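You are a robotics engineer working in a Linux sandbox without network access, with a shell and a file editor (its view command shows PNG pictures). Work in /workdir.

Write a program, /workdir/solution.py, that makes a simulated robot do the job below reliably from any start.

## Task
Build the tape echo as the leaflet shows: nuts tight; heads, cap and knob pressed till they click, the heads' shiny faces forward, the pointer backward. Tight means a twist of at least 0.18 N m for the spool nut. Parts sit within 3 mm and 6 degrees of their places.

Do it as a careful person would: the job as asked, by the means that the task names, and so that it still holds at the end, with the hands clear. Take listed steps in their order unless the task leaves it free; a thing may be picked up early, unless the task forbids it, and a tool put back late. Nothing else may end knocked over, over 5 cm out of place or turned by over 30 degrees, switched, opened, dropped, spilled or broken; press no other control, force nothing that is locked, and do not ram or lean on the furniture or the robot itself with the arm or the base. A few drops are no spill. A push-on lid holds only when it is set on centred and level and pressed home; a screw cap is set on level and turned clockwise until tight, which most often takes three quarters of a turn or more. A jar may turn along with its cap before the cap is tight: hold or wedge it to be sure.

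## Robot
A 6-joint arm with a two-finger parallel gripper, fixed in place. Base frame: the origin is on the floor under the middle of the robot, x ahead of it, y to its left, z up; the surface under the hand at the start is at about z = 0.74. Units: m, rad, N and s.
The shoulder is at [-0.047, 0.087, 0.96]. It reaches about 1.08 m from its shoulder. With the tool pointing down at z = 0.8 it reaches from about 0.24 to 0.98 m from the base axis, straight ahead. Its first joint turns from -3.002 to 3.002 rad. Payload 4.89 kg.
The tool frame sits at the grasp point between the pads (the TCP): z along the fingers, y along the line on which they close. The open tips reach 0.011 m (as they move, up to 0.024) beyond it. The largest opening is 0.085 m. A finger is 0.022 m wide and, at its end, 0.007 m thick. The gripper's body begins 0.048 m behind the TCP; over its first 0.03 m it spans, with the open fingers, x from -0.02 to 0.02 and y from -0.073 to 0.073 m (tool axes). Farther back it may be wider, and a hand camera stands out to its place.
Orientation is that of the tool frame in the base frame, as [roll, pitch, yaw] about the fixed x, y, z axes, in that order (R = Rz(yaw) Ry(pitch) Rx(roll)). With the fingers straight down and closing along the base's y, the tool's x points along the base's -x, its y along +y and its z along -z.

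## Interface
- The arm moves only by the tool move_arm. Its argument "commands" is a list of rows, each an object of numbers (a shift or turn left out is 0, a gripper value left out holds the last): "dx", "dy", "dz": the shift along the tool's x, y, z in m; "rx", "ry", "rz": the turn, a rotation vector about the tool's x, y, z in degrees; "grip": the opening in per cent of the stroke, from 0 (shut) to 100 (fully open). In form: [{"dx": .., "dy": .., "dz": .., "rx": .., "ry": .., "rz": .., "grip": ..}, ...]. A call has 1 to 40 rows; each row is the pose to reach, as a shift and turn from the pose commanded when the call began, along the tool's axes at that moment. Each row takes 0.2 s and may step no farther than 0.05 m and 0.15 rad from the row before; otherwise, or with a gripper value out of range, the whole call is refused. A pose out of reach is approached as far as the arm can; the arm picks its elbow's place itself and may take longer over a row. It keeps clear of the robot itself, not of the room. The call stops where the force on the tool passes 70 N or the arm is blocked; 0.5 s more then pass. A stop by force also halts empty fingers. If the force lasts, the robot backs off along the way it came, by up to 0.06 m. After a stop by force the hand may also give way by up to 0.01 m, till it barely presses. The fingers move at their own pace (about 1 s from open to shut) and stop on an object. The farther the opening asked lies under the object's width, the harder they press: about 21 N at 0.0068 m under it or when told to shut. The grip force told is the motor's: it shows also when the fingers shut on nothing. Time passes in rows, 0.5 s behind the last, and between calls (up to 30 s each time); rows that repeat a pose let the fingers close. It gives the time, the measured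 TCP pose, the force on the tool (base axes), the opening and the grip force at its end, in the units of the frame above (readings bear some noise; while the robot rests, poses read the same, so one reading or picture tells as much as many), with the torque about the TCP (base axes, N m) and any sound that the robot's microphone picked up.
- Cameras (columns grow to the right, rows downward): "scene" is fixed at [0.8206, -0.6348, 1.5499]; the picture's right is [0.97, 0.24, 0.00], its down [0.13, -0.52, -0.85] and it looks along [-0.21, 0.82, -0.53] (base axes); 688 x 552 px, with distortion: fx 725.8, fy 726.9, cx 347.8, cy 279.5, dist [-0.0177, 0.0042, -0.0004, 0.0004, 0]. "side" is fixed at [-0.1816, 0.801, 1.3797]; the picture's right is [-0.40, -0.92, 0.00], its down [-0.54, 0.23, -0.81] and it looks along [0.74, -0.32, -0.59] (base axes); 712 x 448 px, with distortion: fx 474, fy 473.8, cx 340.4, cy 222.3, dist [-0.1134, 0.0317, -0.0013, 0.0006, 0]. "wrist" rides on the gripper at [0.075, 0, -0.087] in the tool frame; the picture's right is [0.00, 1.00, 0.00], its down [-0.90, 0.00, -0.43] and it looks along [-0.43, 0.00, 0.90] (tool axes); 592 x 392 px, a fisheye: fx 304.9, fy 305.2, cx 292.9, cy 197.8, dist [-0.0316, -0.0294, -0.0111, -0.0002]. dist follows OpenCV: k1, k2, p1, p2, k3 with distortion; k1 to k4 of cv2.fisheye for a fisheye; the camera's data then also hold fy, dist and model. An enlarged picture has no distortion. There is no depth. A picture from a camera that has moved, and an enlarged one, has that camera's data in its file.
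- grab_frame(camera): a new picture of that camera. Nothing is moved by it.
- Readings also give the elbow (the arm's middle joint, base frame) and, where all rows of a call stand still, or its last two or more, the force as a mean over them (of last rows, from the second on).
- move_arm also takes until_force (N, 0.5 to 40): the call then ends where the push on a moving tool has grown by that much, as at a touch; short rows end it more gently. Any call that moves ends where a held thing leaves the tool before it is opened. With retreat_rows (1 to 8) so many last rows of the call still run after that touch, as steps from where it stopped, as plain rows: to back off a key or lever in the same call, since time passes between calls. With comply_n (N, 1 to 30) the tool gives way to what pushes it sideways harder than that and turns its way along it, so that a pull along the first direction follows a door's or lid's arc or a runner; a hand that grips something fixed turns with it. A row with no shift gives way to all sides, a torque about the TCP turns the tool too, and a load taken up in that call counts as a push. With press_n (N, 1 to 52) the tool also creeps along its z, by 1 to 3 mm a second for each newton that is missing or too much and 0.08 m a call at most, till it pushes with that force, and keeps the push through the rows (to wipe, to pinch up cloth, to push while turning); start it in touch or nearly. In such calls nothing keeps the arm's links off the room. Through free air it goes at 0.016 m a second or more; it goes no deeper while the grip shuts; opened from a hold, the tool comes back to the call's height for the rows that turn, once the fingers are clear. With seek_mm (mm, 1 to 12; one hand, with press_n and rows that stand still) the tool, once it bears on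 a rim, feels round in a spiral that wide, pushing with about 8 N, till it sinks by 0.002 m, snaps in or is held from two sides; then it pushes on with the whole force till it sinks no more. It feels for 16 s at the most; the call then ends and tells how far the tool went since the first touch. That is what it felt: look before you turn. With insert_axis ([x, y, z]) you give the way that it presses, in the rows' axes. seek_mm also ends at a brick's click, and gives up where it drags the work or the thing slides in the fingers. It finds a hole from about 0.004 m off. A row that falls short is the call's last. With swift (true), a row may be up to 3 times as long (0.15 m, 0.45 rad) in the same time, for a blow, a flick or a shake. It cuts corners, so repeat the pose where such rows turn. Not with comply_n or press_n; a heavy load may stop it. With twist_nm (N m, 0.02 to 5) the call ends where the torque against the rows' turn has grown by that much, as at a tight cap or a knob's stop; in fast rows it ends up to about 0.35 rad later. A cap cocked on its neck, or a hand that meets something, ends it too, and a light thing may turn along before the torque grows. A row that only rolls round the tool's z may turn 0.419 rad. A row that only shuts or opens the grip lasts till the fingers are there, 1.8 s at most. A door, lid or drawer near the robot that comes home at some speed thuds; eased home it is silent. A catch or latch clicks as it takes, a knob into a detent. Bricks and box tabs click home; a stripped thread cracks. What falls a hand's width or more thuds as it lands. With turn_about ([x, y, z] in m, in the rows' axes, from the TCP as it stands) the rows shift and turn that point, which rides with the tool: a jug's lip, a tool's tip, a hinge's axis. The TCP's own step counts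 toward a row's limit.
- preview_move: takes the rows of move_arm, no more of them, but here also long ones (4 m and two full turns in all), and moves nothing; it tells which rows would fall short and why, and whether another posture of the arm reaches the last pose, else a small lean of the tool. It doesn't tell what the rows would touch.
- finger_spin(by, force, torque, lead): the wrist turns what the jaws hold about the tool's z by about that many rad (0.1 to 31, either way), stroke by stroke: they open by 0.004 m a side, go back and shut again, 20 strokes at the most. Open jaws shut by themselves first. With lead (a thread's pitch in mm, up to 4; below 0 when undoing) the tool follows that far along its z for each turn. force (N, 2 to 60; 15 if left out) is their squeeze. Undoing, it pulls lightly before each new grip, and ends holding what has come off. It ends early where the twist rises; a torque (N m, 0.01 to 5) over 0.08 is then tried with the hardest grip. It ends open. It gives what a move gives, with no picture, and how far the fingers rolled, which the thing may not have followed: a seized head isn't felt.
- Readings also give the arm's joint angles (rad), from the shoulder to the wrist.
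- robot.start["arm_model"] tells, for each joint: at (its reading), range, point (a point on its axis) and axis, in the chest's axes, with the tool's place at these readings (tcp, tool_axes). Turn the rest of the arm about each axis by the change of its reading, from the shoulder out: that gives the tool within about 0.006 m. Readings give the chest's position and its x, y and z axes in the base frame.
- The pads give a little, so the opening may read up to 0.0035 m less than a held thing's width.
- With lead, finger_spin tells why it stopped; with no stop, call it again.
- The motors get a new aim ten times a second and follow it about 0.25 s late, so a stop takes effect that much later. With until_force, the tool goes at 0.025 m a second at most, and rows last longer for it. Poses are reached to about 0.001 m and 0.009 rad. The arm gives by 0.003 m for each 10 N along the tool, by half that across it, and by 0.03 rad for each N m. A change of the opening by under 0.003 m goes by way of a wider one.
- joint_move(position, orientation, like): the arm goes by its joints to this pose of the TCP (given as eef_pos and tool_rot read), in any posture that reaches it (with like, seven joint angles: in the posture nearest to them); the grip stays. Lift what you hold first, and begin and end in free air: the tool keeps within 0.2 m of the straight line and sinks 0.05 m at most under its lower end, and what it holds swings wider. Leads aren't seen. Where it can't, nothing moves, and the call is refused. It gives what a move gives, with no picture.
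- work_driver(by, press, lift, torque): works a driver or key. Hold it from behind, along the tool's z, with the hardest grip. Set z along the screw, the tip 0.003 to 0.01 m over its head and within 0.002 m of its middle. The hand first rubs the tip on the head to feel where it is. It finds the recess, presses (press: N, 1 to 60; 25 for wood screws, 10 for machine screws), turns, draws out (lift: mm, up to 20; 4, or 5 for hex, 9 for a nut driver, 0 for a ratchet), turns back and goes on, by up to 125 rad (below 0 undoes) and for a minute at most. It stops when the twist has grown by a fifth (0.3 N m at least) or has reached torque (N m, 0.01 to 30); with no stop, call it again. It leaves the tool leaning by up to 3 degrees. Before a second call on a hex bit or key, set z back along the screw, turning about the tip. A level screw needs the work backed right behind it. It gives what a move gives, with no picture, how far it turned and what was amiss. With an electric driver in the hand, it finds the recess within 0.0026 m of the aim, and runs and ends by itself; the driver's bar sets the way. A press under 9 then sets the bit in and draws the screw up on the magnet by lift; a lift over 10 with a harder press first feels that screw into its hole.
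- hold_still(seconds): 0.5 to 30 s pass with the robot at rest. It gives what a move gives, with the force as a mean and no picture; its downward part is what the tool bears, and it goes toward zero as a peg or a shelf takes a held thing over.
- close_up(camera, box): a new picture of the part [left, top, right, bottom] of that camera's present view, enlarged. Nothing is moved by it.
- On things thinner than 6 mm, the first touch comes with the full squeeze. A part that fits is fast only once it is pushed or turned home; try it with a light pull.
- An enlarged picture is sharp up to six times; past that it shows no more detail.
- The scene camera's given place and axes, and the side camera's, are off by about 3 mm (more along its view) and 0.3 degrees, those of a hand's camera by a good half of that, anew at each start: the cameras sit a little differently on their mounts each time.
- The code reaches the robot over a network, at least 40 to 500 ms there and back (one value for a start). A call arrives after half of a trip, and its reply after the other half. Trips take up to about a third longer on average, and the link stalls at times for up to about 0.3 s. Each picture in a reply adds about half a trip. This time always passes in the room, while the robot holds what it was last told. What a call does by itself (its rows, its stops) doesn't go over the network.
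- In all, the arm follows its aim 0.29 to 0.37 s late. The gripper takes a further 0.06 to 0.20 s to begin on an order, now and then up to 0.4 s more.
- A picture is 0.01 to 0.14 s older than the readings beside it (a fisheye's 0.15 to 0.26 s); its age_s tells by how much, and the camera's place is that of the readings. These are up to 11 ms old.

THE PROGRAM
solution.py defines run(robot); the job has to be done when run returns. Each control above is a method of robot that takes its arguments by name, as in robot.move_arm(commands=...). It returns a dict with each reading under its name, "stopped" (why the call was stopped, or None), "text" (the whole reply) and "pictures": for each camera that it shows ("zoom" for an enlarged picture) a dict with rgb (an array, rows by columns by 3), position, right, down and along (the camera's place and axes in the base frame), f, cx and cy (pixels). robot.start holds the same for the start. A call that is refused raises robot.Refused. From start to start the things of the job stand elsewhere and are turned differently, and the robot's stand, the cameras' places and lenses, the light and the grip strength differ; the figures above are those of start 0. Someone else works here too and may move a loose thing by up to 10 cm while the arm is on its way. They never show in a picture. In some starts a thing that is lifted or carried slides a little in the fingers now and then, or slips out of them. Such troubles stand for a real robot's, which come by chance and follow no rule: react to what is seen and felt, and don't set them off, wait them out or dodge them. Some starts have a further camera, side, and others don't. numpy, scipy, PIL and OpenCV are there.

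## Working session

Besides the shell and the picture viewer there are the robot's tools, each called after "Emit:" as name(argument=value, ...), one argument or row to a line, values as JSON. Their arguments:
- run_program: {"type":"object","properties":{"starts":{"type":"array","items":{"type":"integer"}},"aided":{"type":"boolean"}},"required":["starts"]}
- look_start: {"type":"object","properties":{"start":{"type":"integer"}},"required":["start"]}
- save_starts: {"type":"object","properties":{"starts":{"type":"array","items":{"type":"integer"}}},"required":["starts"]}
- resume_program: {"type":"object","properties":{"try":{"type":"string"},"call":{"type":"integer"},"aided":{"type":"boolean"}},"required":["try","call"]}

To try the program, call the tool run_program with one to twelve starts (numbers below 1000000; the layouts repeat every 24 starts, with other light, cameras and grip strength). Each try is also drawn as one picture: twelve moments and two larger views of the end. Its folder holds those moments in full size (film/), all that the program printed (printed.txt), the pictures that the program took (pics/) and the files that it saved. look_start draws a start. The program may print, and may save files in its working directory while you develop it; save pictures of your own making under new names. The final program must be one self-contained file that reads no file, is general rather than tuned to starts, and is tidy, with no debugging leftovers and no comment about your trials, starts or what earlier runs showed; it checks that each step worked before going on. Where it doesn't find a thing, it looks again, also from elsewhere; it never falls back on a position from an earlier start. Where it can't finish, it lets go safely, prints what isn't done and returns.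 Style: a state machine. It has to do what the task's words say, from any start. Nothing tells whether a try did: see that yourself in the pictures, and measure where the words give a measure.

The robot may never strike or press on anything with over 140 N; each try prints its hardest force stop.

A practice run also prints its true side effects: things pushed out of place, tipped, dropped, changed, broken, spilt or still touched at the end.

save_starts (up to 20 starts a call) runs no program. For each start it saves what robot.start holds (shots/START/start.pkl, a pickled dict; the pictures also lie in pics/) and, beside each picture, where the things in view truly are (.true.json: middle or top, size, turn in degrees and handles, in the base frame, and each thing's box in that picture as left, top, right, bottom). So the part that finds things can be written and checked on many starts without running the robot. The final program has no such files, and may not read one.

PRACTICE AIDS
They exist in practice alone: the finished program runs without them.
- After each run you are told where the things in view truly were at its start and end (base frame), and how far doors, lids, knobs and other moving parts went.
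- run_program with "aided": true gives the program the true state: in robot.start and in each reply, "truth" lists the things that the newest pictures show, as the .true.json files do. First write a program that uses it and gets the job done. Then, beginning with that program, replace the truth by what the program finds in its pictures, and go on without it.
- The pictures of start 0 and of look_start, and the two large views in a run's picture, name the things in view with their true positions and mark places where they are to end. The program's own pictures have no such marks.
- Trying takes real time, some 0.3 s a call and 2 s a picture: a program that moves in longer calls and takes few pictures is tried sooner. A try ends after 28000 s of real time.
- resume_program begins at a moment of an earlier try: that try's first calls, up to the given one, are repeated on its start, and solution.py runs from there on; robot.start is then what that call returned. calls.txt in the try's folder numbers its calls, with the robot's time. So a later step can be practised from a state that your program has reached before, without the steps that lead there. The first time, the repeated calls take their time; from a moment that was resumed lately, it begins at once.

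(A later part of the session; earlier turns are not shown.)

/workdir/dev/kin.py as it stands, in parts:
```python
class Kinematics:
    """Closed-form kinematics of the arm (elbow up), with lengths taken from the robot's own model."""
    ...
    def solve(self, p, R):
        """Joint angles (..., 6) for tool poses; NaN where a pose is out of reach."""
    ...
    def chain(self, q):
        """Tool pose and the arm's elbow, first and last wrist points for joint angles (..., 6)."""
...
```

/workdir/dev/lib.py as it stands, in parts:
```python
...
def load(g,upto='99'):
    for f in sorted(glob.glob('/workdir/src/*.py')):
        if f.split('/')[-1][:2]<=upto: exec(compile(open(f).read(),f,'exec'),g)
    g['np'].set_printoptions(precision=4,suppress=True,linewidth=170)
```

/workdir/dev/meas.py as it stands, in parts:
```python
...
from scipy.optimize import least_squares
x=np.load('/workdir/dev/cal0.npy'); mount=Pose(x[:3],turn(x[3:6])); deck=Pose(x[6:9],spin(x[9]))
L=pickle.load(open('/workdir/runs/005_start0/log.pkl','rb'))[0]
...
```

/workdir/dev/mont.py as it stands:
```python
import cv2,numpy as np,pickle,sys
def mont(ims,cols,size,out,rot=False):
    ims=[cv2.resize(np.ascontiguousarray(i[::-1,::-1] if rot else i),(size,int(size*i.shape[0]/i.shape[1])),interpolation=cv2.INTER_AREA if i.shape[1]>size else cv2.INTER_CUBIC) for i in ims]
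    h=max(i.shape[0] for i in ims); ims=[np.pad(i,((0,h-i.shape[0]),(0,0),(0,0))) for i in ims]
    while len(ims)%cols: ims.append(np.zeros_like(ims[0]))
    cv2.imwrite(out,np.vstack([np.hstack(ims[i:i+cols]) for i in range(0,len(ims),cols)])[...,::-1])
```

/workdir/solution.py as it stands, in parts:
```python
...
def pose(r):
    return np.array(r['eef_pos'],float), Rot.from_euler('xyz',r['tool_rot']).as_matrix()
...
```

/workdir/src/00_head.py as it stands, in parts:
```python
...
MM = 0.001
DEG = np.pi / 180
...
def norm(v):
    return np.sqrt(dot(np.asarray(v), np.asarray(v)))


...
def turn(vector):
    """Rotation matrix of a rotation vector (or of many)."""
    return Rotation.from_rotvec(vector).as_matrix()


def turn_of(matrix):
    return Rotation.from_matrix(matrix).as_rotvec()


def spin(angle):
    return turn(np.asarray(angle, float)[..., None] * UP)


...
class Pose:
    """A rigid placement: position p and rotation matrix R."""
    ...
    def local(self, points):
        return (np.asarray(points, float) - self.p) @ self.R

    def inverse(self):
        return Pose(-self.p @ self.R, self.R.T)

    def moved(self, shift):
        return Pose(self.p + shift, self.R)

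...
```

```bash
cd /workdir; tail -25 runs/008_start0/solution.py; head -70 runs/008_start0/printed.txt | cut -c1-200; tail -22 runs/009_start0/solution.py; head -60 runs/009_start0/printed.txt | cut -c1-200
```

```text
        side = np.concatenate([-np.sin(pan), np.cos(pan), 0 * pan], -1)
        lean = pitch - lift - elbow
        back = -(out * np.cos(lean) + UP * np.sin(lean))
        z = (out * np.sin(lean) - UP * np.cos(lean)) * np.sin(sway) + side * np.cos(sway)
        x = back * np.cos(roll) + np.cross(z, back) * np.sin(roll)
        joint = self.base + self.upper * (out * np.sin(lift) + UP * np.cos(lift))
        first = joint + self.fore * (out * np.sin(lift + elbow) + UP * np.cos(lift + elbow))
        last = first + self.offset * side - self.wrist * back
        return last + self.hand * z, np.stack([x, np.cross(z, x), z], -1), (joint, first, first + self.offset * side, last)
import time
def show(robot,tag,r,ref):
    p,R=pose(r); t0=time.time()
    w=robot.close_up(camera='wrist',box=[280,180,300,200])['pictures']['zoom']
    Rc=np.array([w['right'],w['down'],w['along']]).T; R2=Rc@CAM_R.T; p2=w['position']-R2@CAM_P
    print(tag,((p-ref[0])*1000).round(1),(Rot.from_matrix(R@ref[1].T).as_rotvec()*1000).round(1),'cam',((p2-ref[0])*1000).round(1),(Rot.from_matrix(R2@ref[1].T).as_rotvec()*1000).round(1),round(time.time()-t0,2))
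def run(robot):
    A=Arm(robot); rad=np.radians
    w=robot.start['pictures']['wrist']; Rc=np.array([w['right'],w['down'],w['along']]).T; A.R=Rot.from_matrix(Rc@CAM_R.T).as_matrix(); A.p=w['position']-A.R@CAM_P
    for tgt,az in (([0.45,0.35,0.9],45),([0.55,0.25,0.88],100),([0.8,0.35,0.86],0)):
        A.go(tgt,tool(rad(az)),hold=0); ref=(A.p,A.R)
        show(robot,'arrive',A.r,ref); show(robot,'again',A.r,ref)
        for d in (0.0002,0.0002,0.0005,-0.0002,-0.0002,-0.0005,0.002,-0.002):
            A.go(A.p+[d,0,0],hold=0); show(robot,'dx %.1f'%(d*1000),A.r,(A.p,A.R))
        for d in (-0.02,0.01,0.01):
            A.go(A.p+[0,0,d],hold=0); show(robot,'dz %.1f'%(d*1000),A.r,(A.p,A.R))
arrive [ 0.2  0.9 -1.6] [ 2.5  5.4 -1.8] cam [ 0.   0.6 -1.2] [ 3.   2.6 -2.5] 1.96
again [ 0.2  0.9 -1.6] [ 2.5  5.4 -1.8] cam [-0.1  0.6 -1.2] [ 2.8  2.2 -2.7] 1.77
dx 0.2 [-0.4  1.2 -1.4] [ 2.5  2.5 -1.8] cam [-0.3  0.6 -1.2] [ 2.9  2.2 -2.8] 1.62
dx 0.2 [-0.6  1.2 -1.3] [ 2.5  2.5 -1.8] cam [-0.5  0.6 -1.2] [ 3.   2.2 -2.8] 2.3
dx 0.5 [ 0.2  0.5 -0.2] [ 2.5  2.5 -1.8] cam [ 0.4 -0.2 -0.1] [ 2.6  2.1 -2.3] 1.67
dx -0.2 [ 0.3  0.6 -0.2] [ 2.5  2.5 -1.8] cam [ 0.5 -0.2 -0.2] [ 2.7  2.1 -2.3] 1.63
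dx -0.2 [ 0.6 -0.4 -0.3] [ 2.5  2.5 -1.8] cam [ 1.1 -1.  -0.1] [ 3.   2.2 -2.4] 2.34
dx -0.5 [ 0.3 -0.6 -0.3] [ 2.5  2.5 -1.8] cam [ 0.4 -1.  -0.2] [ 3.3  2.4 -2.3] 1.74
dx 2.0 [-0.4  0.7  0.6] [ 2.5  2.5 -1.8] cam [ 0.  -0.   0.7] [ 3.1  2.5 -2.3] 1.77
dx -2.0 [-0.4  0.2 -0.5] [ 2.5  2.5 -1.8] cam [-0.  -0.3 -0.5] [ 3.   2.4 -2.4] 2.18
dz -20.0 [-0.1  0.2  0.1] [ 2.5  2.5 -1.8] cam [ 0.3 -0.3  0.1] [ 3.2  3.  -2.7] 1.63
dz 10.0 [-0.7  1.1  0.2] [ 2.5  2.5 -1.8] cam [-0.1  0.7  0.1] [ 2.9  2.2 -2.4] 1.64
dz 10.0 [ 0.9  0.2 -0.6] [ 2.5  2.5 -1.8] cam [ 1.1 -0.4 -0.9] [ 2.9  2.4 -2.6] 2.2
arrive [ 0.9  0.1 -0.6] [2.3 4.1 2.3] cam [ 1.1 -0.3 -0.7] [3.2 3.4 0.1] 1.86
again [ 0.9  0.1 -0.6] [2.3 4.1 2.3] cam [ 1.  -0.3 -0.7] [ 3.1  3.2 -0.4] 1.79
dx 0.2 [ 0.6  0.2 -0.6] [2.7 2.1 0.3] cam [ 0.8 -0.3 -0.7] [ 3.1  3.4 -0.5] 2.31
dx 0.2 [ 0.4  0.2 -0.6] [2.7 2.1 0.3] cam [ 0.6 -0.3 -0.7] [ 3.1  3.4 -0.5] 1.68
dx 0.5 [ 0.8  0.4 -0.7] [2.7 2.1 0.3] cam [ 1.4 -0.1 -0.5] [ 3.3  3.6 -0.5] 1.78
dx -0.2 [ 0.1 -0.   0.3] [2.7 2.1 0.3] cam [ 0.6 -0.3  0.6] [ 3.   3.5 -0.5] 2.32
dx -0.2 [ 0.3  0.1 -0.9] [2.7 2.1 0.3] cam [ 0.8 -0.3 -0.5] [ 3.2  3.4 -0.6] 1.75
dx -0.5 [ 0.1 -0.1 -0.8] [2.7 2.1 0.3] cam [ 0.2 -0.6 -0.7] [ 3.2  3.3 -0.6] 1.76
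dx 2.0 [-1.1 -0.  -0.8] [2.7 2.1 0.3] cam [-0.9 -0.1 -0.6] [ 3.3  3.4 -0.8] 1.87
dx -2.0 [-0.1 -0.  -0.5] [2.7 2.1 0.3] cam [ 0.2 -0.4 -0.3] [ 3.2  3.3 -0.7] 1.71
dz -20.0 [ 0.  -0.  -0.7] [2.3 4.1 0.3] cam [ 0.3 -0.5 -0.3] [ 3.1  3.9 -0.5] 1.8
dz 10.0 [ 0.1 -1.1 -1. ] [2.7 2.1 0.3] cam [ 0.4 -1.6 -0.3] [ 3.2  3.8 -0.7] 1.85
dz 10.0 [ 0.1 -0.9 -0.1] [2.7 2.1 0.3] cam [ 0.5 -1.3  0.7] [ 3.3  3.4 -0.9] 2.32
arrive [-0.2 -0.4 -1.7] [ 0.4 -0.  -1.6] cam [ 0.2 -1.  -1.2] [ 1.5 -1.7 -1.9] 1.86
again [-0.2 -0.4 -1.7] [ 0.4 -0.  -1.6] cam [ 0.3 -1.1 -1.2] [ 1.6 -2.  -1.4] 1.79
dx 0.2 [-0.4 -0.6 -1.5] [ 1.6 -2.  -1.6] cam [ 0.1 -1.1 -1.2] [ 1.5 -1.9 -1.5] 2.09
dx 0.2 [-0.6 -0.6 -1.5] [ 1.6 -2.  -1.6] cam [-0.1 -1.1 -1.2] [ 1.6 -2.  -1.4] 1.76
dx 0.5 [ 0.1 -0.2 -1.4] [ 1.6 -2.  -1.6] cam [ 0.5 -0.8 -1.4] [ 1.2 -1.8 -1.4] 1.76
dx -0.2 [ 0.3 -0.1 -1.4] [ 1.6 -2.  -1.6] cam [ 0.7 -0.8 -1.4] [ 1.2 -1.8 -1.4] 2.3
dx -0.2 [-0.7 -0.4 -0.3] [ 1.6 -2.  -1.6] cam [-0.  -1.1 -0.3] [ 1.2 -1.8 -1.5] 1.91
dx -0.5 [-0.2 -0.4 -0.4] [ 1.6 -2.  -1.6] cam [ 0.5 -1.1 -0.3] [ 1.1 -1.9 -1.5] 1.79
dx 2.0 [-1.2 -0.5 -0.7] [ 1.6 -2.  -1.6] cam [-1.  -0.8 -0.4] [ 1.4 -1.7 -1.1] 2.37
dx -2.0 [ 0.  -0.4 -1.5] [ 1.6 -2.  -1.6] cam [ 0.3 -1.1 -1.4] [ 1.4 -1.9 -1.6] 1.69
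dz -20.0 [-1.1  1.1 -1.1] [ 1.6 -2.  -1.6] cam [-0.8  0.4 -1.6] [ 1.3 -2.1 -1.3] 1.78
dz 10.0 [-1.3  0.7 -1.6] [ 1.6 -2.  -1.6] cam [-0.9  0.2 -1.5] [ 1.3 -1.7 -1.4] 2.32
dz 10.0 [ 0.   0.1 -0.4] [ 1.6 -2.  -1.6] cam [ 0.5 -0.4 -0.5] [ 1.3 -1.8 -1.3] 1.77

    def chain(self, q):
        """Tool pose and the arm's elbow, first and last wrist points for joint angles (..., 6)."""
        pan, lift, elbow, pitch, sway, roll = (q[..., i, None] for i in range(6))
        out = np.concatenate([np.cos(pan), np.sin(pan), 0 * pan], -1)
        side = np.concatenate([-np.sin(pan), np.cos(pan), 0 * pan], -1)
        lean = pitch - lift - elbow
        back = -(out * np.cos(lean) + UP * np.sin(lean))
        z = (out * np.sin(lean) - UP * np.cos(lean)) * np.sin(sway) + side * np.cos(sway)
        x = back * np.cos(roll) + np.cross(z, back) * np.sin(roll)
        joint = self.base + self.upper * (out * np.sin(lift) + UP * np.cos(lift))
        first = joint + self.fore * (out * np.sin(lift + elbow) + UP * np.cos(lift + elbow))
        last = first + self.offset * side - self.wrist * back
        return last + self.hand * z, np.stack([x, np.cross(z, x), z], -1), (joint, first, first + self.offset * side, last)
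def run(robot):
    A=Arm(robot); rad=np.radians; out=[]
    A.go([0.6,0.2,0.86],tool(rad(0)),hold=2)
    for key,d,n in (('dx',-0.00025,16),('dx',0.00025,16),('dz',0.00025,12),('dz',0.002,10),('dx',0,5)):
        s=key+' %.2f: '%(d*1000)
        for i in range(n):
            r=robot.move_arm(commands=[{key:d}]*2); s+=str(((np.array(r['eef_pos'])-[0.6,0.2,0.86])*1000).round(1))
        print(s)
dx -0.25: [0.5 0.5 0. ][0.5 0.5 0. ][1.2 0.1 0.1][1.1 0.1 0.1][ 1.2 -0.8 -0.1][ 1.2 -0.8 -0.1][ 1.3 -0.9  1.2][ 1.3 -0.9  1.2][ 2.3 -0.6  0.1][2.1 0.4 0.2][ 2.3 -0.6  0.1][ 2.3 -0.6  0. ][ 2.3 -0.6  0
dx 0.25: [ 3.3 -0.4  0.1][ 2.3 -0.6  0.1][ 2.3 -0.6  0.1][ 2.3 -0.6  0.1][ 2.3 -0.6  0.1][ 2.3 -0.6  0.1][ 2.3 -0.6  0.1][ 2.3 -0.6  0.1][ 1.5 -1.1  0.2][ 1.5 -1.   0.2][ 1.5 -1.   0.2][ 1.5 -1.   0.2
dz 0.25: [ 0.3 -0.3 -1. ][ 0.3 -0.3 -1. ][ 0.3 -0.3 -1. ][ 0.4 -1.2 -0.9][ 0.4 -1.2 -0.9][-0.1 -0.2 -0.8][-0.8 -0.3 -0.7][-0.8 -0.3 -0.7][ 0.1 -0.1 -0.7][ 0.2 -0.1 -0.7][ 0.3 -0.3 -2. ][-0.5 -1.1 -1.7
dz 2.00: [-0.3 -1.1 -4.2][-0.3 -1.1 -5.8][-1.  -1.1 -7.7][-1.3 -1.4 -9.5][ -1.2  -1.2 -11.3][ -1.   -1.3 -13.4][  0.   -0.9 -15.3][ -0.3  -0.9 -18.4][  0.8   0.2 -20.3][  0.4   0.2 -22.1]
dx 0.00: [  0.4   0.2 -22.1][  0.4   0.2 -22.1][  0.4   0.2 -22.1][  0.4   0.2 -22.1][  0.4   0.2 -22.1]
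```

```bash
cd /workdir; cat > dev/phys.py <<'EOF'
import time, pickle
class Arm0:
    def __init__(s, robot):
        s.robot=robot; s.K=Kinematics(robot.start); s.note(robot.start); s.aim=s.pose
    def note(s,r):
        s.r=r; s.pose=Pose(r['eef_pos'],Rotation.from_euler('xyz',r['tool_rot']).as_matrix()); return r
    def run(s,poses,gap=None,**kw):
        for i in range(0,len(poses),40):
            rows=[]
            for p in poses[i:i+40]:
                d=s.aim.inverse()@p
                row=dict(zip(('dx','dy','dz','rx','ry','rz'),map(float,np.r_[d.p,turn_of(d.R)/DEG])))
                if gap is not None: row['grip']=float(np.clip(gap/0.085*100,0,100))
                rows.append(row)
            r=s.note(s.robot.move_arm(commands=rows,**kw)); s.aim=p
            if r['stopped'] or norm(s.pose.p-p.p)>0.004 or 'press_n' in kw:
                s.aim=s.pose
                if r['stopped']: break
        return r
    def line(s,b,step=0.04,hold=0,a=None):
        a=a or s.aim; rv=turn_of(a.R.T@b.R); n=max(1,int(np.ceil(max(norm(b.p-a.p)/step,norm(rv)/0.14))))
        return [Pose(a.p+(b.p-a.p)*t,a.R@turn(rv*t)) for t in np.arange(1,n+1)/n]+[b]*hold
    def go(s,b,gap=None,step=0.04,hold=0,**kw): return s.run(s.line(b,step,hold),gap,**kw)
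    def joint(s,b,gap=None):
        qa,qb=s.K.solve(s.aim.p,s.aim.R),s.K.solve(b.p,b.R)
        assert np.isfinite(qb).all(),'out of reach'
        for n in range(2,200):
            p,R,_=s.K.chain(qa+(qb-qa)*(np.arange(n+1)/n)[:,None])
            if norm(np.diff(p,axis=0)).max()<0.04 and norm(turn_of(R[1:]@R[:-1].transpose(0,2,1))).max()<0.14: break
        return s.run([Pose(a,c) for a,c in zip(p[1:],R[1:])],gap)
    def fine(s,b,tol=0.0005,n=4):
        for i in range(n):
            e=b.p-s.pose.p
            if norm(e[:2])<tol: break
            s.run([Pose(s.aim.p+0.7*e,b.R)]*2)
        return i,e*1000
def down(az):
    c,s=np.cos(az),np.sin(az); return np.array([[c,s,0],[s,-c,0],[0,0,-1.]])
def tipz(gap): return 0.024-0.0572*(1-np.sqrt(1-((gap/2-0.0055)/0.0572)**2))
def say(tag,A):
    r=A.r; print('##',tag,'%.1f'%time.time() if 0 else '', '| '.join(l for l in r['text'].split('\n') if not l.startswith(('joint','elbow','chest','truth','tool_rot')))[:700])
LOG=[]
CAM=Pose([0.075,0,-0.087],np.array([[0,1,0],[-0.9031,0,-0.4294],[-0.4294,0,0.9031]]).T)
def zoom(A,P,rad,tag=''):
    w=A.robot.start['pictures']['wrist']; d=(A.pose@CAM).local(P); r=np.hypot(d[0],d[1]); th=np.arctan2(r,d[2]); k=w['dist']
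    td=th*(1+k[0]*th**2+k[1]*th**4+k[2]*th**6+k[3]*th**8); c=np.array([w['f']*td*d[0]/r+w['cx'],w['fy']*td*d[1]/r+w['cy']]); h=rad/norm(d)*305
    r=A.robot.close_up(camera='wrist',box=[int(max(0,c[0]-h)),int(max(0,c[1]-h)),int(min(591,c[0]+h)),int(min(391,c[1]+h))])
    z=r['pictures']['zoom']; z.update(tag=tag,eef=A.r['eef_pos'],rot=A.r['tool_rot'],gap=A.r['finger_gap'],truth=r.get('truth')); LOG.append(z); pickle.dump((LOG,None),open('log.pkl','wb')); return z
EOF
python3 -c "
import numpy as np; print(np.load('dev/cal0.npy'))"
cat > /tmp/t.py <<'EOF'
DK=Pose(DKP,spin(DKY))
def pick(A,c,bottom,yaw,width,lift=0.003,hard=0.0):
    R=down(yaw); p=np.array([c[0],c[1],bottom+lift+tipz(width)])
    A.go(A.aim.moved([0,0,0.93-A.aim.p[2]]),width+0.014); A.joint(Pose([p[0],p[1],0.93],R))
    A.go(Pose(p+[0,0,0.03],R),hold=1); A.go(Pose(p,R),step=0.01,hold=1,until_force=8); print('fine',A.fine(Pose(p,R))); say('down',A)
    A.run([A.aim],hard); say('shut',A)
    g=A.pose.inverse()@Pose([c[0],c[1],bottom],spin(yaw)); g.p[1]=0
    A.go(A.aim.moved([0,0,0.93-A.aim.p[2]]),step=0.02); say('lifted',A)
    return g
def hover(A,g,xyz,yaw,above):
    T=DK@Pose(np.array(xyz)*MM,spin(yaw))@g.inverse()
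    A.joint(Pose([T.p[0],T.p[1],0.93],T.R)); A.go(T.moved([0,0,above]),hold=1); print('fine',A.fine(T.moved([0,0,above]))); say('hover',A)
    return T
def z(A,T): print('   off',((A.pose.p-T.p)*1000).round(1),A.r['ft_force'])
def leave(A,w):
    A.run([A.aim],w+0.010); A.go(A.aim.moved([0,0,0.04]),step=0.02); say('left',A)
def run(robot):
    A=Arm0(robot); t0=time.time()
    # record head
    g=pick(A,[0.504,0.73],0.752,126*DEG-np.pi,0.022)
    T=hover(A,g,(-18,-50,0),np.pi,0.014); zoom(A,T.p-[0,0,0.015],0.03,'hover head')
    A.go(T.moved([0,0,-0.003]),step=0.002,until_force=4); say('touch',A); z(A,T)
    for f in (5,10,20,30):
        A.run([A.aim]*8,press_n=f); say('press %d'%f,A); z(A,T)
    zoom(A,T.p-[0,0,0.015],0.03,'pressed head')
    leave(A,0.022); zoom(A,T.p-[0,0,0.015],0.03,'left head'); print(time.time()-t0)
    # roller
    g=pick(A,[0.663,0.212],0.740,200*DEG,0.022)
    T=hover(A,g,(112,-12,3.7),-90*DEG,0.028); zoom(A,T.p+[0,0,0.005],0.03,'hover roller')
    A.go(T.moved([0,0,-0.003]),step=0.003,until_force=4); say('touch',A); z(A,T)
    leave(A,0.022); zoom(A,T.p-[0,0,0.015],0.03,'left roller'); print(time.time()-t0)
    # pinch
    g=pick(A,[0.733,0.338],0.752,225*DEG,0.031)
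    T=hover(A,g,(66,-47,3.7),-90*DEG,0.033)
    A.go(T.moved([0,0,-0.003]),step=0.003,until_force=4); say('touch',A); z(A,T)
    leave(A,0.031)
    # cap
    g=pick(A,[0.837,0.265],0.752,200*DEG,0.018)
    T=hover(A,g,(66,-47,20),-90*DEG,0.016); zoom(A,T.p,0.03,'hover cap')
    A.go(T.moved([0,0,-0.003]),step=0.002,until_force=4); say('touch',A); z(A,T)
    for f in (5,10,20,30):
        A.run([A.aim]*8,press_n=f); say('press %d'%f,A); z(A,T)
    leave(A,0.018); zoom(A,T.p-[0,0,0.015],0.03,'left cap'); print(time.time()-t0)
    # spool
    g=pick(A,[0.781,0.414],0.752,225*DEG,0.058,lift=0.001)
    T=hover(A,g,(78,46,5),-90*DEG,0.033); zoom(A,T.p+[0,0,0.015],0.045,'hover spool')
    A.go(T.moved([0,0,-0.003]),step=0.003,until_force=4); say('touch',A); z(A,T)
    leave(A,0.058)
    # nut
    g=pick(A,[0.528,0.284],0.740,200*DEG,0.026)
    T=hover(A,g,(78,46,18),-90*DEG,0.019); zoom(A,T.p,0.03,'hover nut')
    A.go(T.moved([0,0,-0.003]),step=0.002,until_force=3); say('touch',A); z(A,T)
    for i in range(4):
        t1=time.time(); A.note(robot.finger_spin(by=6.3,force=20,torque=0.25,lead=1.0)); A.aim=A.pose; say('spin',A); z(A,T); print(time.time()-t1)
        zoom(A,T.p-[0,0,0.01],0.03,'spun nut')
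    leave(A,0.03)
    # knob
    g=pick(A,[0.878,0.293],0.752,48*DEG+np.pi/2,0.024,lift=0.004)
    T=hover(A,g,(0,50,3),np.pi/2,0.016); zoom(A,T.p,0.03,'hover knob')
    print(time.time()-t0)
EOF
python3 - <<'EOF'
import numpy as np
x=np.load('/workdir/dev/cal0.npy')
s=open('/workdir/src/00_head.py').read()+open('/workdir/dev/kin.py').read()+open('/workdir/dev/phys.py').read()+f'DKP={x[6:9].tolist()};DKY={float(x[9])}\n'+open('/tmp/t.py').read()
s=s.replace("""48*DEG+np.pi/2,0.024,lift=0.004)
    T=hover(A,g,(0,50,3),np.pi/2,0.016); zoom(A,T.p,0.03,'hover knob')
""","""48*DEG+np.pi,0.024,lift=0.004)
    T=hover(A,g,(0,50,3),np.pi,0.016); zoom(A,T.p,0.03,'hover knob')
    A.go(T.moved([0,0,-0.003]),step=0.002,until_force=4); say('touch',A); z(A,T)
    for f in (5,10,20,30):
        A.run([A.aim]*8,press_n=f); say('press %d'%f,A); z(A,T)
    leave(A,0.024); zoom(A,T.p-[0,0,0.015],0.03,'left knob')
""")
open('/workdir/solution.py','w').write(s)
EOF
python3 - <<'EOF'
import pickle,numpy as np
exec(open('/workdir/solution.py').read())
K=Kinematics(pickle.load(open('/workdir/shots/0/start.pkl','rb')))
for p,y in (([.504,.73,.78],-54),([.663,.212,.77],200),([.733,.338,.78],225),([.878,.293,.78],228),(DK([-.018,-.05,.03]),135),(DK([.112,-.012,.03]),-135),(DK([0,.05,.03]),135)):
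    print(K.solve(np.array(p),down(y*DEG)).round(2),K.solve(np.array([p[0],p[1],.93]),down(y*DEG)).round(2))
EOF
```

```text
[ 1.98558348e-03 -1.28252527e-03 -1.12136367e-03 -1.07956896e-03
 -1.95675142e-04  1.09525692e-03  6.04819719e-01  5.04949542e-01
  8.01746726e-01 -7.86526481e-01 -3.08323915e-04 -4.42508459e-04
 -1.47390695e-04 -2.51697626e-04]
[ 0.87  1.09  0.84  1.92  1.57 -1.33] [ 0.87  0.98  0.66  1.63  1.57 -1.33]
[ 0.13  0.65  1.74  2.39  1.57 -0.22] [ 0.13  0.42  1.61  2.03  1.57 -0.22]
[ 0.29  0.84  1.33  2.17  1.57 -0.5 ] [ 0.29  0.68  1.2   1.88  1.57 -0.5 ]
[ 0.19  1.13  0.74  1.88  1.57 -0.65] [ 0.19  1.04  0.54  1.58  1.57 -0.65]
[0.58 0.65 1.53 2.18 1.57 1.36] [0.58 0.54 1.43 1.97 1.57 1.36]
[ 0.41  0.76  1.34  2.09  1.57 -0.37] [ 0.41  0.66  1.24  1.89  1.57 -0.37]
[0.58 0.87 1.13 1.99 1.57 1.37] [0.58 0.78 1.02 1.8  1.57 1.37]
```

Emit:
run_program(
  starts=[0],
  aided=true,
)

```text
start 0: the program ran to its end; ended at 394 s after 153 calls; force stops 0; side effects: none; picture: runs/011_start0/film.png
truly, at the start (base frame, m): head cover middle [0.418, 0.792, 0.761], turned 128.0 degrees; guide roller middle [0.898, 0.355, 0.76], turned 162.0 degrees; guide roller middle [0.816, 0.348, 0.76], turned -138.0 degrees; guide roller middle [0.663, 0.212, 0.748], turned -50.0 degrees; capstan sleeve middle [0.809, 0.173, 0.749], turned -30.0 degrees; pinch roller middle [0.733, 0.338, 0.76], turned -165.0 degrees; full spool middle [0.269, 0.676, 0.755], turned -151.0 degrees; empty spool middle [0.781, 0.414, 0.758], turned -45.0 degrees; erase head middle [0.593, 0.346, 0.756], turned 100.0 degrees; record head middle [0.504, 0.73, 0.762], turned 126.0 degrees; play head middle [0.499, 0.824, 0.75], turned -133.0 degrees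; roller cap middle [0.837, 0.265, 0.759], turned 133.0 degrees; spool nut middle [0.535, 0.786, 0.746], turned -25.0 degrees; spool nut middle [0.528, 0.284, 0.746], turned -64.0 degrees; speed knob middle [0.878, 0.293, 0.761], turned 48.0 degrees
truly, at the end (base frame, m): head cover middle [0.419, 0.793, 0.761], turned 128.0 degrees; guide roller middle [0.898, 0.355, 0.76], turned 162.0 degrees; guide roller middle [0.816, 0.348, 0.76], turned -138.0 degrees; guide roller middle [0.676, 0.418, 0.814], turned -31.0 degrees; capstan sleeve middle [0.809, 0.173, 0.749], turned -30.0 degrees; pinch roller middle [0.619, 0.426, 0.814], turned -161.0 degrees; full spool middle [0.269, 0.676, 0.755], turned -151.0 degrees; empty spool middle [0.692, 0.483, 0.814], turned -46.0 degrees; erase head middle [0.593, 0.346, 0.756], turned 101.0 degrees; record head middle [0.557, 0.483, 0.812], turned -45.0 degrees; play head middle [0.499, 0.824, 0.75], turned -133.0 degrees; roller cap middle [0.618, 0.426, 0.831], turned 156.0 degrees; spool nut middle [0.535, 0.786, 0.746], turned -25.0 degrees; spool nut middle [0.693, 0.483, 0.829], turned -31.0 degrees; speed knob middle [0.64, 0.541, 0.815], turned -45.0 degrees; tape echo deck middle [0.605, 0.506, 0.793], turned -45.0 degrees
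01, -0.01]| finger_gap: 0.038| gripper_force: 0.1| fingers rolled: 6.301| strokes: 4
   off [-0.7 -0.1  4.6] [-0.1, -0.8, 0.3]
71.72257781028748
## left  t: 351.1| eef_pos: [0.6923, 0.4812, 0.8915]| ft_force: [-0.5, 0.6, -0.5]| torque: [0.02, 0.0, -0.01]| finger_gap: 0.0402| gripper_force: 0.0
fine (0, array([0.2       , 0.4       , 2.22948179]))
## down  t: 359.8| eef_pos: [0.8778, 0.2926, 0.7774]| ft_force: [0.5, 1.1, -0.2]| torque: [0.01, -0.01, 0.0]| finger_gap: 0.0384| gripper_force: 0.1
## shut  t: 361.7| eef_pos: [0.8779, 0.2926, 0.7788]| ft_force: [0.2, -0.3, 2.6]| mean force: [-0.37, 0.04, 2.15]| torque: [-0.03, -0.03, 0.02]| finger_gap: 0.0231| gripper_force: 20.9
## lifted  t: 364.3| eef_pos: [0.8779, 0.2918, 0.927]| ft_force: [0.1, -0.2, -0.3]| torque: [0.0, -0.01, 0.01]| finger_gap: 0.0231| gripper_force: 20.9
fine (3, array([-0.60550339,  0.25987502,  1.04640636]))
## hover  t: 375.3| eef_pos: [0.6405, 0.5402, 0.8475]| ft_force: [-0.1, 0.1, 0.1]| torque: [0.0, 0.01, 0.0]| finger_gap: 0.0231| gripper_force: 20.7
## touch  t: 377.9| eef_pos: [0.6401, 0.5414, 0.8402]| ft_force: [-2.8, -0.5, -0.8]| torque: [-0.03, 0.05, 0.04]| finger_gap: 0.0231| gripper_force: 20.5| stopped in row 6: the force on the tool changed by as much as was asked; the commanded pose now lies on the row's line, as far along as the tool got
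   off [0.3 1.  8.7] [-2.8, -0.5, -0.8]
## press 5  t: 380.6| eef_pos: [0.6395, 0.5413, 0.8328]| ft_force: [-1.2, -0.3, 4.3]| mean force: [-0.67, -0.08, 2.04]| torque: [-0.07, 0.12, 0.01]| finger_gap: 0.0231| gripper_force: 20.5| heard: snap
   off [-0.3  0.9  1.3] [-1.2, -0.3, 4.3]
## press 10  t: 383.2| eef_pos: [0.6395, 0.5413, 0.8327]| ft_force: [-0.9, -0.9, 9.9]| mean force: [-1.82, -0.86, 8.8]| torque: [-0.14, 0.1, -0.01]| finger_gap: 0.0231| gripper_force: 21.1
   off [-0.3  0.9  1.2] [-0.9, -0.9, 9.9]
## press 20  t: 385.8| eef_pos: [0.6395, 0.5413, 0.8327]| ft_force: [-4.5, -2.4, 18.0]| mean force: [-3.85, -2.39, 18.53]| torque: [-0.21, 0.21, -0.01]| finger_gap: 0.0231| gripper_force: 21.2
   off [-0.3  0.9  1.2] [-4.5, -2.4, 18.0]
## press 30  t: 388.4| eef_pos: [0.6396, 0.5413, 0.8326]| ft_force: [-6.5, -3.5, 29.8]| mean force: [-6.24, -3.72, 28.46]| torque: [-0.28, 0.19, 0.13]| finger_gap: 0.0231| gripper_force: 20.5
   off [-0.2  0.9  1.1] [-6.5, -3.5, 29.8]
## left  t: 393.0| eef_pos: [0.6396, 0.5403, 0.8569]| ft_force: [0.8, -0.1, -0.1]| torque: [-0.01, 0.0, -0.02]| finger_gap: 0.0341| gripper_force: 0.1
747.5307714939117
```

```bash
cd /workdir; sed -e 's/ft_force/F/; s/eef_pos/p/; s/finger_gap/gap/; s/gripper_force/gf/' runs/011_start0/printed.txt | grep -v -e '## down' -e '## lifted' -e '## hover' | cut -c1-420 | head -110
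```

```text
fine (3, array([ 0.7      , -0.3      , -0.0650371]))
## shut  t: 17.6| p: [0.5036, 0.7303, 0.7795]| F: [0.3, 0.6, -1.3]| mean force: [0.03, -0.14, 0.22]| torque: [-0.01, -0.01, 0.0]| gap: 0.0221| gf: 20.9
fine (1, array([-0.22073622,  0.26860492,  0.54584497]))
## touch  t: 32.1| p: [0.5566, 0.4827, 0.8298]| F: [-0.5, 3.8, -0.3]| torque: [0.06, 0.04, 0.04]| gap: 0.0221| gf: 20.9| heard: snap| stopped in row 9: the force on the tool changed by as much as was asked; the commanded pose now lies on the row's line, as far along as the tool got
   off [-0.4  0.7  0.6] [-0.5, 3.8, -0.3]
## press 5  t: 34.7| p: [0.5566, 0.4827, 0.8297]| F: [-2.2, 1.7, 4.5]| mean force: [-1.3, 2.63, 4.75]| torque: [0.01, 0.12, -0.03]| gap: 0.0221| gf: 21.4
   off [-0.4  0.7  0.5] [-2.2, 1.7, 4.5]
## press 10  t: 37.3| p: [0.5565, 0.4827, 0.8297]| F: [-3.1, 2.2, 9.8]| mean force: [-2.2, 2.14, 8.79]| torque: [0.05, 0.07, -0.05]| gap: 0.0221| gf: 21.1
   off [-0.5  0.7  0.5] [-3.1, 2.2, 9.8]
## press 20  t: 39.9| p: [0.5569, 0.4821, 0.8267]| F: [-4.1, 0.3, 19.3]| mean force: [-3.88, 0.73, 16.82]| torque: [-0.04, 0.16, -0.01]| gap: 0.0221| gf: 21.0
   off [-0.1  0.1 -2.5] [-4.1, 0.3, 19.3]
## press 30  t: 42.5| p: [0.5573, 0.4822, 0.8258]| F: [-6.2, 0.4, 30.2]| mean force: [-5.95, -0.32, 28.73]| torque: [-0.2, 0.32, -0.06]| gap: 0.0221| gf: 21.1
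   off [ 0.3  0.2 -3.4] [-6.2, 0.4, 30.2]
## left  t: 47.7| p: [0.5566, 0.482, 0.853]| F: [-0.3, 0.7, 0.3]| torque: [0.02, 0.01, 0.01]| gap: 0.0313| gf: 0.0
108.68453192710876
fine (3, array([0.       , 0.6      , 0.1349629]))
## shut  t: 64.7| p: [0.6627, 0.2123, 0.7676]| F: [-0.4, 0.2, -0.1]| mean force: [-0.37, -0.07, -0.09]| torque: [0.0, 0.0, -0.02]| gap: 0.0207| gf: 20.7
fine (3, array([-0.30324393,  0.46996153, -0.15312145]))
## touch  t: 79.8| p: [0.6766, 0.4172, 0.8542]| F: [-1.5, 1.5, 1.5]| torque: [0.02, 0.09, -0.01]| gap: 0.0207| gf: 20.5| stopped in row 5: the force on the tool changed by as much as was asked; the commanded pose now lies on the row's line, as far along as the tool got
   off [ 1.3  0.1 21.2] [-1.5, 1.5, 1.5]
## left  t: 83.0| p: [0.6778, 0.4166, 0.8943]| F: [-0.2, 1.0, 0.2]| torque: [0.01, 0.03, -0.03]| gap: 0.0318| gf: 0.1
155.38152074813843
fine (3, array([-0.3      , -0.8      , -0.2809091]))
## shut  t: 99.4| p: [0.7323, 0.338, 0.7778]| F: [-0.1, -0.4, -0.1]| mean force: [0.22, -0.02, 0.3]| torque: [-0.02, -0.05, -0.03]| gap: 0.0303| gf: 20.9
fine (3, array([-0.28108156, -0.32569192,  0.14652133]))
## touch  t: 111.5| p: [0.6184, 0.4244, 0.8571]| F: [0.1, 1.1, 0.0]| torque: [0.07, 0.02, -0.05]| gap: 0.0303| gf: 20.6| stopped in row 5: the force on the tool changed by as much as was asked; the commanded pose now lies on the row's line, as far along as the tool got
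   off [ 0.6 -0.3 25.9] [0.1, 1.1, 0.0]
## left  t: 114.6| p: [0.6185, 0.4254, 0.895]| F: [-0.3, 0.4, -0.2]| torque: [0.02, 0.03, 0.03]| gap: 0.0417| gf: 0.1
fine (3, array([0.5       , 0.3       , 0.09281916]))
## shut  t: 130.9| p: [0.8371, 0.2656, 0.7789]| F: [0.2, -0.3, -0.1]| mean force: [-0.03, -0.06, 0.03]| torque: [0.0, -0.02, 0.02]| gap: 0.0177| gf: 20.9
fine (3, array([ 0.76488869, -0.54687835,  0.14703116]))
## touch  t: 146.7| p: [0.6184, 0.4264, 0.8517]| F: [0.3, -0.3, 0.6]| torque: [-0.01, -0.01, -0.02]| gap: 0.0177| gf: 21.3| stopped in row 10: the force on the tool changed by as much as was asked; the commanded pose now lies on the row's line, as far along as the tool got
   off [0.  1.1 3.1] [0.3, -0.3, 0.6]
## press 5  t: 149.3| p: [0.6182, 0.4267, 0.8516]| F: [3.0, -3.0, 4.4]| mean force: [1.77, -2.09, 4.34]| torque: [-0.05, -0.03, 0.04]| gap: 0.0177| gf: 20.9
   off [-0.2  1.4  3. ] [3.0, -3.0, 4.4]
## press 10  t: 151.9| p: [0.6186, 0.4264, 0.8512]| F: [0.5, -1.2, 9.1]| mean force: [1.15, -1.71, 9.06]| torque: [-0.03, -0.01, 0.02]| gap: 0.0177| gf: 20.7
   off [0.2 1.1 2.6] [0.5, -1.2, 9.1]
## press 20  t: 154.5| p: [0.6189, 0.4266, 0.8459]| F: [-0.1, -4.6, 19.2]| mean force: [0.29, -3.84, 15.95]| torque: [-0.01, 0.14, 0.07]| gap: 0.0177| gf: 21.0| heard: snap
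   off [ 0.5  1.3 -2.7] [-0.1, -4.6, 19.2]
## press 30  t: 157.2| p: [0.619, 0.4266, 0.8458]| F: [-2.9, -5.3, 29.3]| mean force: [-2.25, -5.65, 28.44]| torque: [-0.05, 0.27, 0.05]| gap: 0.0177| gf: 20.6
   off [ 0.6  1.3 -2.8] [-2.9, -5.3, 29.3]
## left  t: 161.2| p: [0.6187, 0.4277, 0.8713]| F: [1.1, -0.1, -0.5]| torque: [0.0, -0.03, 0.0]| gap: 0.0275| gf: 0.1
292.85989117622375
fine (3, array([-0.2      ,  1.       , -2.5503116]))
## shut  t: 178.3| p: [0.7813, 0.4153, 0.7761]| F: [-4.4, -3.3, 21.3]| mean force: [-3.87, -5.11, 20.38]| torque: [0.85, 0.78, 0.29]| gap: 0.058| gf: 20.6
fine (2, array([-0.19560246,  0.19007819, -0.25446769]))
## touch  t: 191.1| p: [0.6925, 0.4836, 0.832]| F: [0.9, -0.2, 0.9]| torque: [0.05, 0.01, 0.0]| gap: 0.058| gf: 20.5| stopped in row 12: the force on the tool changed by as much as was asked; the commanded pose now lies on the row's line, as far along as the tool got
   off [-0.8  0.6  1.2] [0.9, -0.2, 0.9]
## left  t: 194.4| p: [0.6917, 0.4832, 0.8729]| F: [-0.8, 0.1, -0.1]| torque: [0.0, 0.01, 0.02]| gap: 0.0681| gf: 0.1
fine (3, array([-0.4      , -0.3      , -0.2938275]))
## shut  t: 208.8| p: [0.5283, 0.2843, 0.7667]| F: [-0.4, -0.5, 0.0]| mean force: [-0.03, 0.16, 0.11]| torque: [0.03, 0.01, 0.0]| gap: 0.0259| gf: 20.5
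fine (3, array([ 0.35599111, -0.71513551, -0.45335186]))
## touch  t: 224.3| p: [0.6925, 0.4832, 0.8539]| F: [0.1, -0.1, -0.3]| torque: [0.03, -0.01, 0.01]| gap: 0.0259| gf: 21.0| stopped in row 8: the force on the tool changed by as much as was asked; the commanded pose now lies on the row's line, as far along as the tool got
   off [-0.3  0.7  7.5] [0.1, -0.1, -0.3]
## spin  t: 254.6| p: [0.6925, 0.4832, 0.8531]| F: [0.0, 0.2, -1.2]| mean force: [-0.04, 0.04, 0.04]| torque: [-0.02, -0.01, -0.01]| gap: 0.0389| gf: 0.1| fingers rolled: 6.301| strokes: 4
   off [-0.3  0.7  6.7] [0.0, 0.2, -1.2]
54.414663314819336
## spin  t: 285.3| p: [0.6923, 0.4825, 0.8526]| F: [0.3, 0.1, 0.3]| mean force: [-0.09, 0.04, 0.09]| torque: [0.0, 0.02, 0.03]| gap: 0.0392| gf: 0.0| fingers rolled: 6.301| strokes: 4
   off [-0.5  0.   6.2] [0.3, 0.1, 0.3]
49.03299307823181
## spin  t: 316.2| p: [0.6927, 0.4832, 0.852]| F: [-0.8, -0.4, -0.4]| mean force: [0.02, 0.02, 0.02]| torque: [0.02, 0.01, 0.0]| gap: 0.038| gf: 0.1| fingers rolled: 6.301| strokes: 4
   off [-0.1  0.7  5.6] [-0.8, -0.4, -0.4]
62.30310392379761
## spin  t: 347.0| p: [0.6921, 0.4824, 0.851]| F: [-0.1, -0.8, 0.3]| mean force: [0.2, -0.2, -0.01]| torque: [-0.04, 0.01, -0.01]| gap: 0.038| gf: 0.1| fingers rolled: 6.301| strokes: 4
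   off [-0.7 -0.1  4.6] [-0.1, -0.8, 0.3]
71.72257781028748
## left  t: 351.1| p: [0.6923, 0.4812, 0.8915]| F: [-0.5, 0.6, -0.5]| torque: [0.02, 0.0, -0.01]| gap: 0.0402| gf: 0.0
fine (0, array([0.2       , 0.4       , 2.22948179]))
## shut  t: 361.7| p: [0.8779, 0.2926, 0.7788]| F: [0.2, -0.3, 2.6]| mean force: [-0.37, 0.04, 2.15]| torque: [-0.03, -0.03, 0.02]| gap: 0.0231| gf: 20.9
fine (3, array([-0.60550339,  0.25987502,  1.04640636]))
## touch  t: 377.9| p: [0.6401, 0.5414, 0.8402]| F: [-2.8, -0.5, -0.8]| torque: [-0.03, 0.05, 0.04]| gap: 0.0231| gf: 20.5| stopped in row 6: the force on the tool changed by as much as was asked; the commanded pose now lies on the row's line, as far along as the tool got
   off [0.3 1.  8.7] [-2.8, -0.5, -0.8]
## press 5  t: 380.6| p: [0.6395, 0.5413, 0.8328]| F: [-1.2, -0.3, 4.3]| mean force: [-0.67, -0.08, 2.04]| torque: [-0.07, 0.12, 0.01]| gap: 0.0231| gf: 20.5| heard: snap
   off [-0.3  0.9  1.3] [-1.2, -0.3, 4.3]
## press 10  t: 383.2| p: [0.6395, 0.5413, 0.8327]| F: [-0.9, -0.9, 9.9]| mean force: [-1.82, -0.86, 8.8]| torque: [-0.14, 0.1, -0.01]| gap: 0.0231| gf: 21.1
   off [-0.3  0.9  1.2] [-0.9, -0.9, 9.9]
## press 20  t: 385.8| p: [0.6395, 0.5413, 0.8327]| F: [-4.5, -2.4, 18.0]| mean force: [-3.85, -2.39, 18.53]| torque: [-0.21, 0.21, -0.01]| gap: 0.0231| gf: 21.2
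   off [-0.3  0.9  1.2] [-4.5, -2.4, 18.0]
## press 30  t: 388.4| p: [0.6396, 0.5413, 0.8326]| F: [-6.5, -3.5, 29.8]| mean force: [-6.24, -3.72, 28.46]| torque: [-0.28, 0.19, 0.13]| gap: 0.0231| gf: 20.5
   off [-0.2  0.9  1.1] [-6.5, -3.5, 29.8]
## left  t: 393.0| p: [0.6396, 0.5403, 0.8569]| F: [0.8, -0.1, -0.1]| torque: [-0.01, 0.0, -0.02]| gap: 0.0341| gf: 0.1
747.5307714939117
```

```bash
cd /workdir; python3 - <<'EOF'
import sys;sys.path.insert(0,'dev')
from mont import *
L=pickle.load(open('runs/011_start0/log.pkl','rb'))[0]
print([l['tag'] for l in L])
mont([l['rgb'] for l in L],5,320,'pics/a.png')
EOF
```

```text
['hover head', 'pressed head', 'left head', 'hover roller', 'left roller', 'hover cap', 'left cap', 'hover spool', 'hover nut', 'spun nut', 'spun nut', 'spun nut', 'spun nut', 'hover knob', 'left knob']
```

View /workdir/pics/a.png

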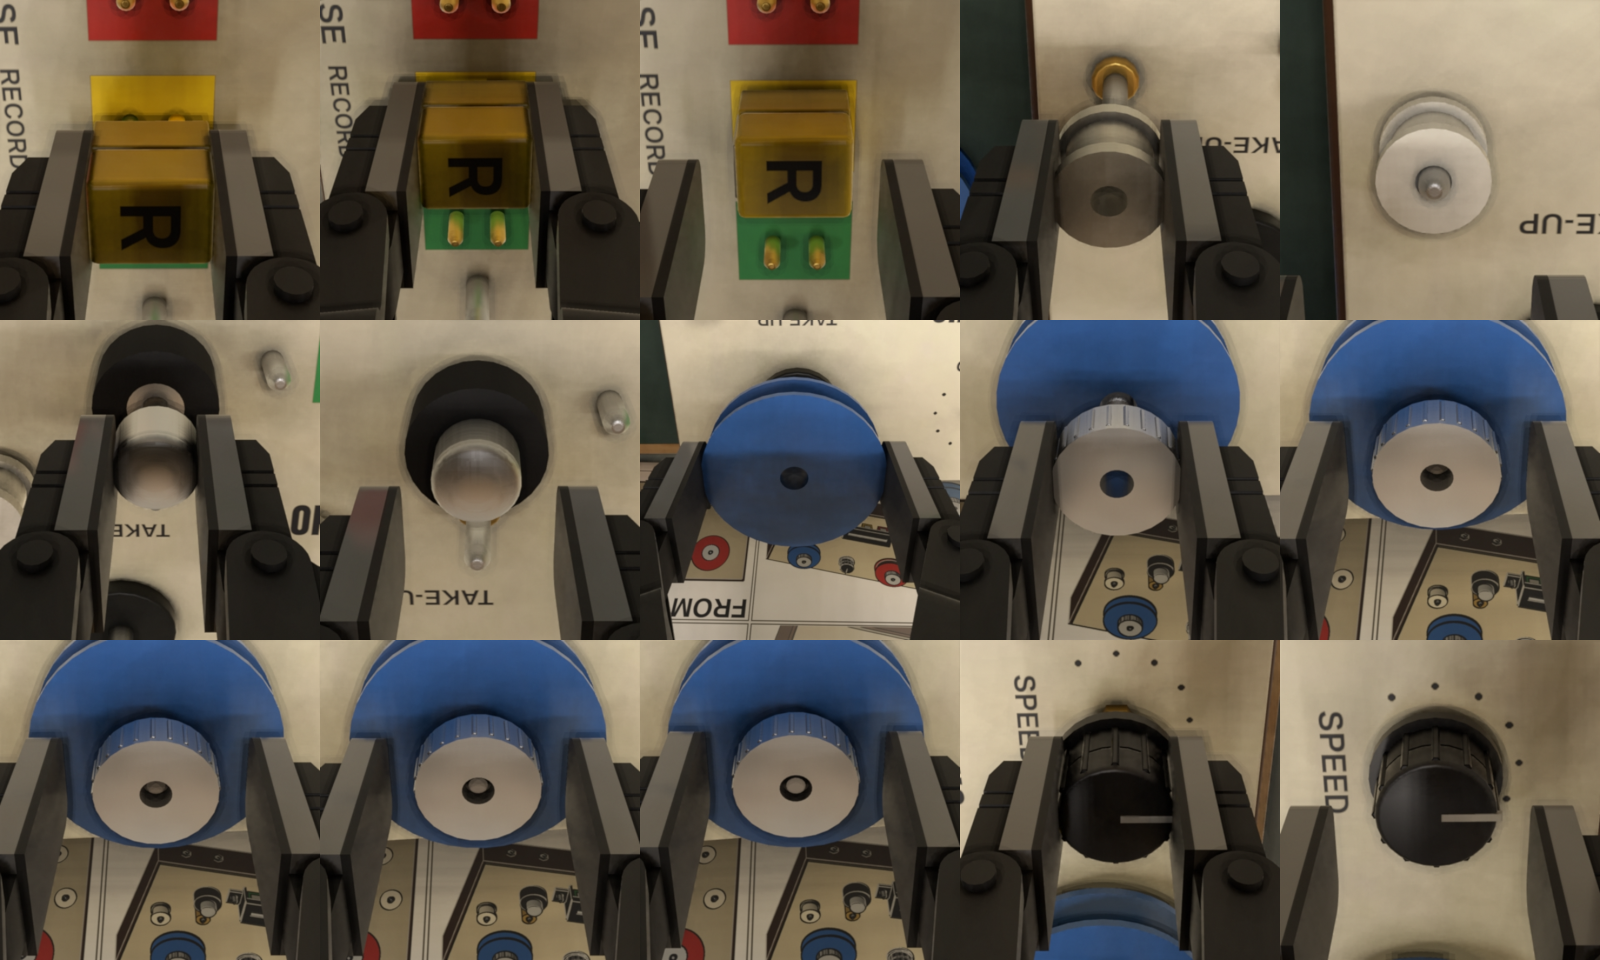

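```bash
cd /workdir; cat > /tmp/t.py <<'EOF'
def run(robot):
    A=Arm0(robot); t0=time.time(); print('begin',t0%10000)
    def lap(tag):
        nonlocal t0
        print(tag,round(A.r['t'],1),round(time.time()-t0,1)); t0=time.time()
    A.note(robot.hold_still(seconds=10)); lap('hold 10')
    A.joint(Pose([0.4,0.2,1.0],down(200*DEG))); lap('joint')
    for i in range(5): A.run([A.aim])
    lap('5 calls')
    A.run([Pose(A.aim.p,A.aim.R@spin(0.41*i)) for i in range(1,7)]); lap('roll 6'); print(A.r['joint angles'])
    A.run([Pose(A.aim.p,A.aim.R@spin(-0.41*i)) for i in range(1,13)]); lap('roll 12'); print(A.r['joint angles'])
    A.run([Pose(A.aim.p,A.aim.R@spin(0.41*i)) for i in range(1,7)],0.05); lap('roll 6 + grip'); print(A.r['joint angles'],A.r['finger_gap'])
    A.run([A.aim],0.026); lap('grip')
    A.run([A.aim],0.034); lap('grip')
    r=robot.close_up(camera='wrist',box=[200,100,400,300]); A.note(r); lap('zoom')
    r=robot.close_up(camera='wrist',box=[0,0,591,391]); A.note(r); lap('zoom all'); z=r['pictures']['zoom']; print(z['rgb'].shape,z['f'])
    r=robot.grab_frame(camera='wrist'); A.note(r); lap('grab')
    r=robot.close_up(camera='scene',box=[200,100,500,400]); A.note(r); lap('scene zoom'); z=r['pictures']['zoom']; print(z['rgb'].shape,z['f'])
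    a=np.random.rand(300,300); t=time.process_time()
    for i in range(300): np.sin(a)
    print('cpu',time.process_time()-t,'end',time.time()%10000)
EOF
cat src/00_head.py dev/kin.py dev/phys.py /tmp/t.py > solution.py; python3 -c "
import numpy as np,time
a=np.random.rand(300,300); t=time.process_time()
for i in range(300): np.sin(a)
print('cpu',time.process_time()-t)"
```

```text
cpu 0.5570087530000001
```

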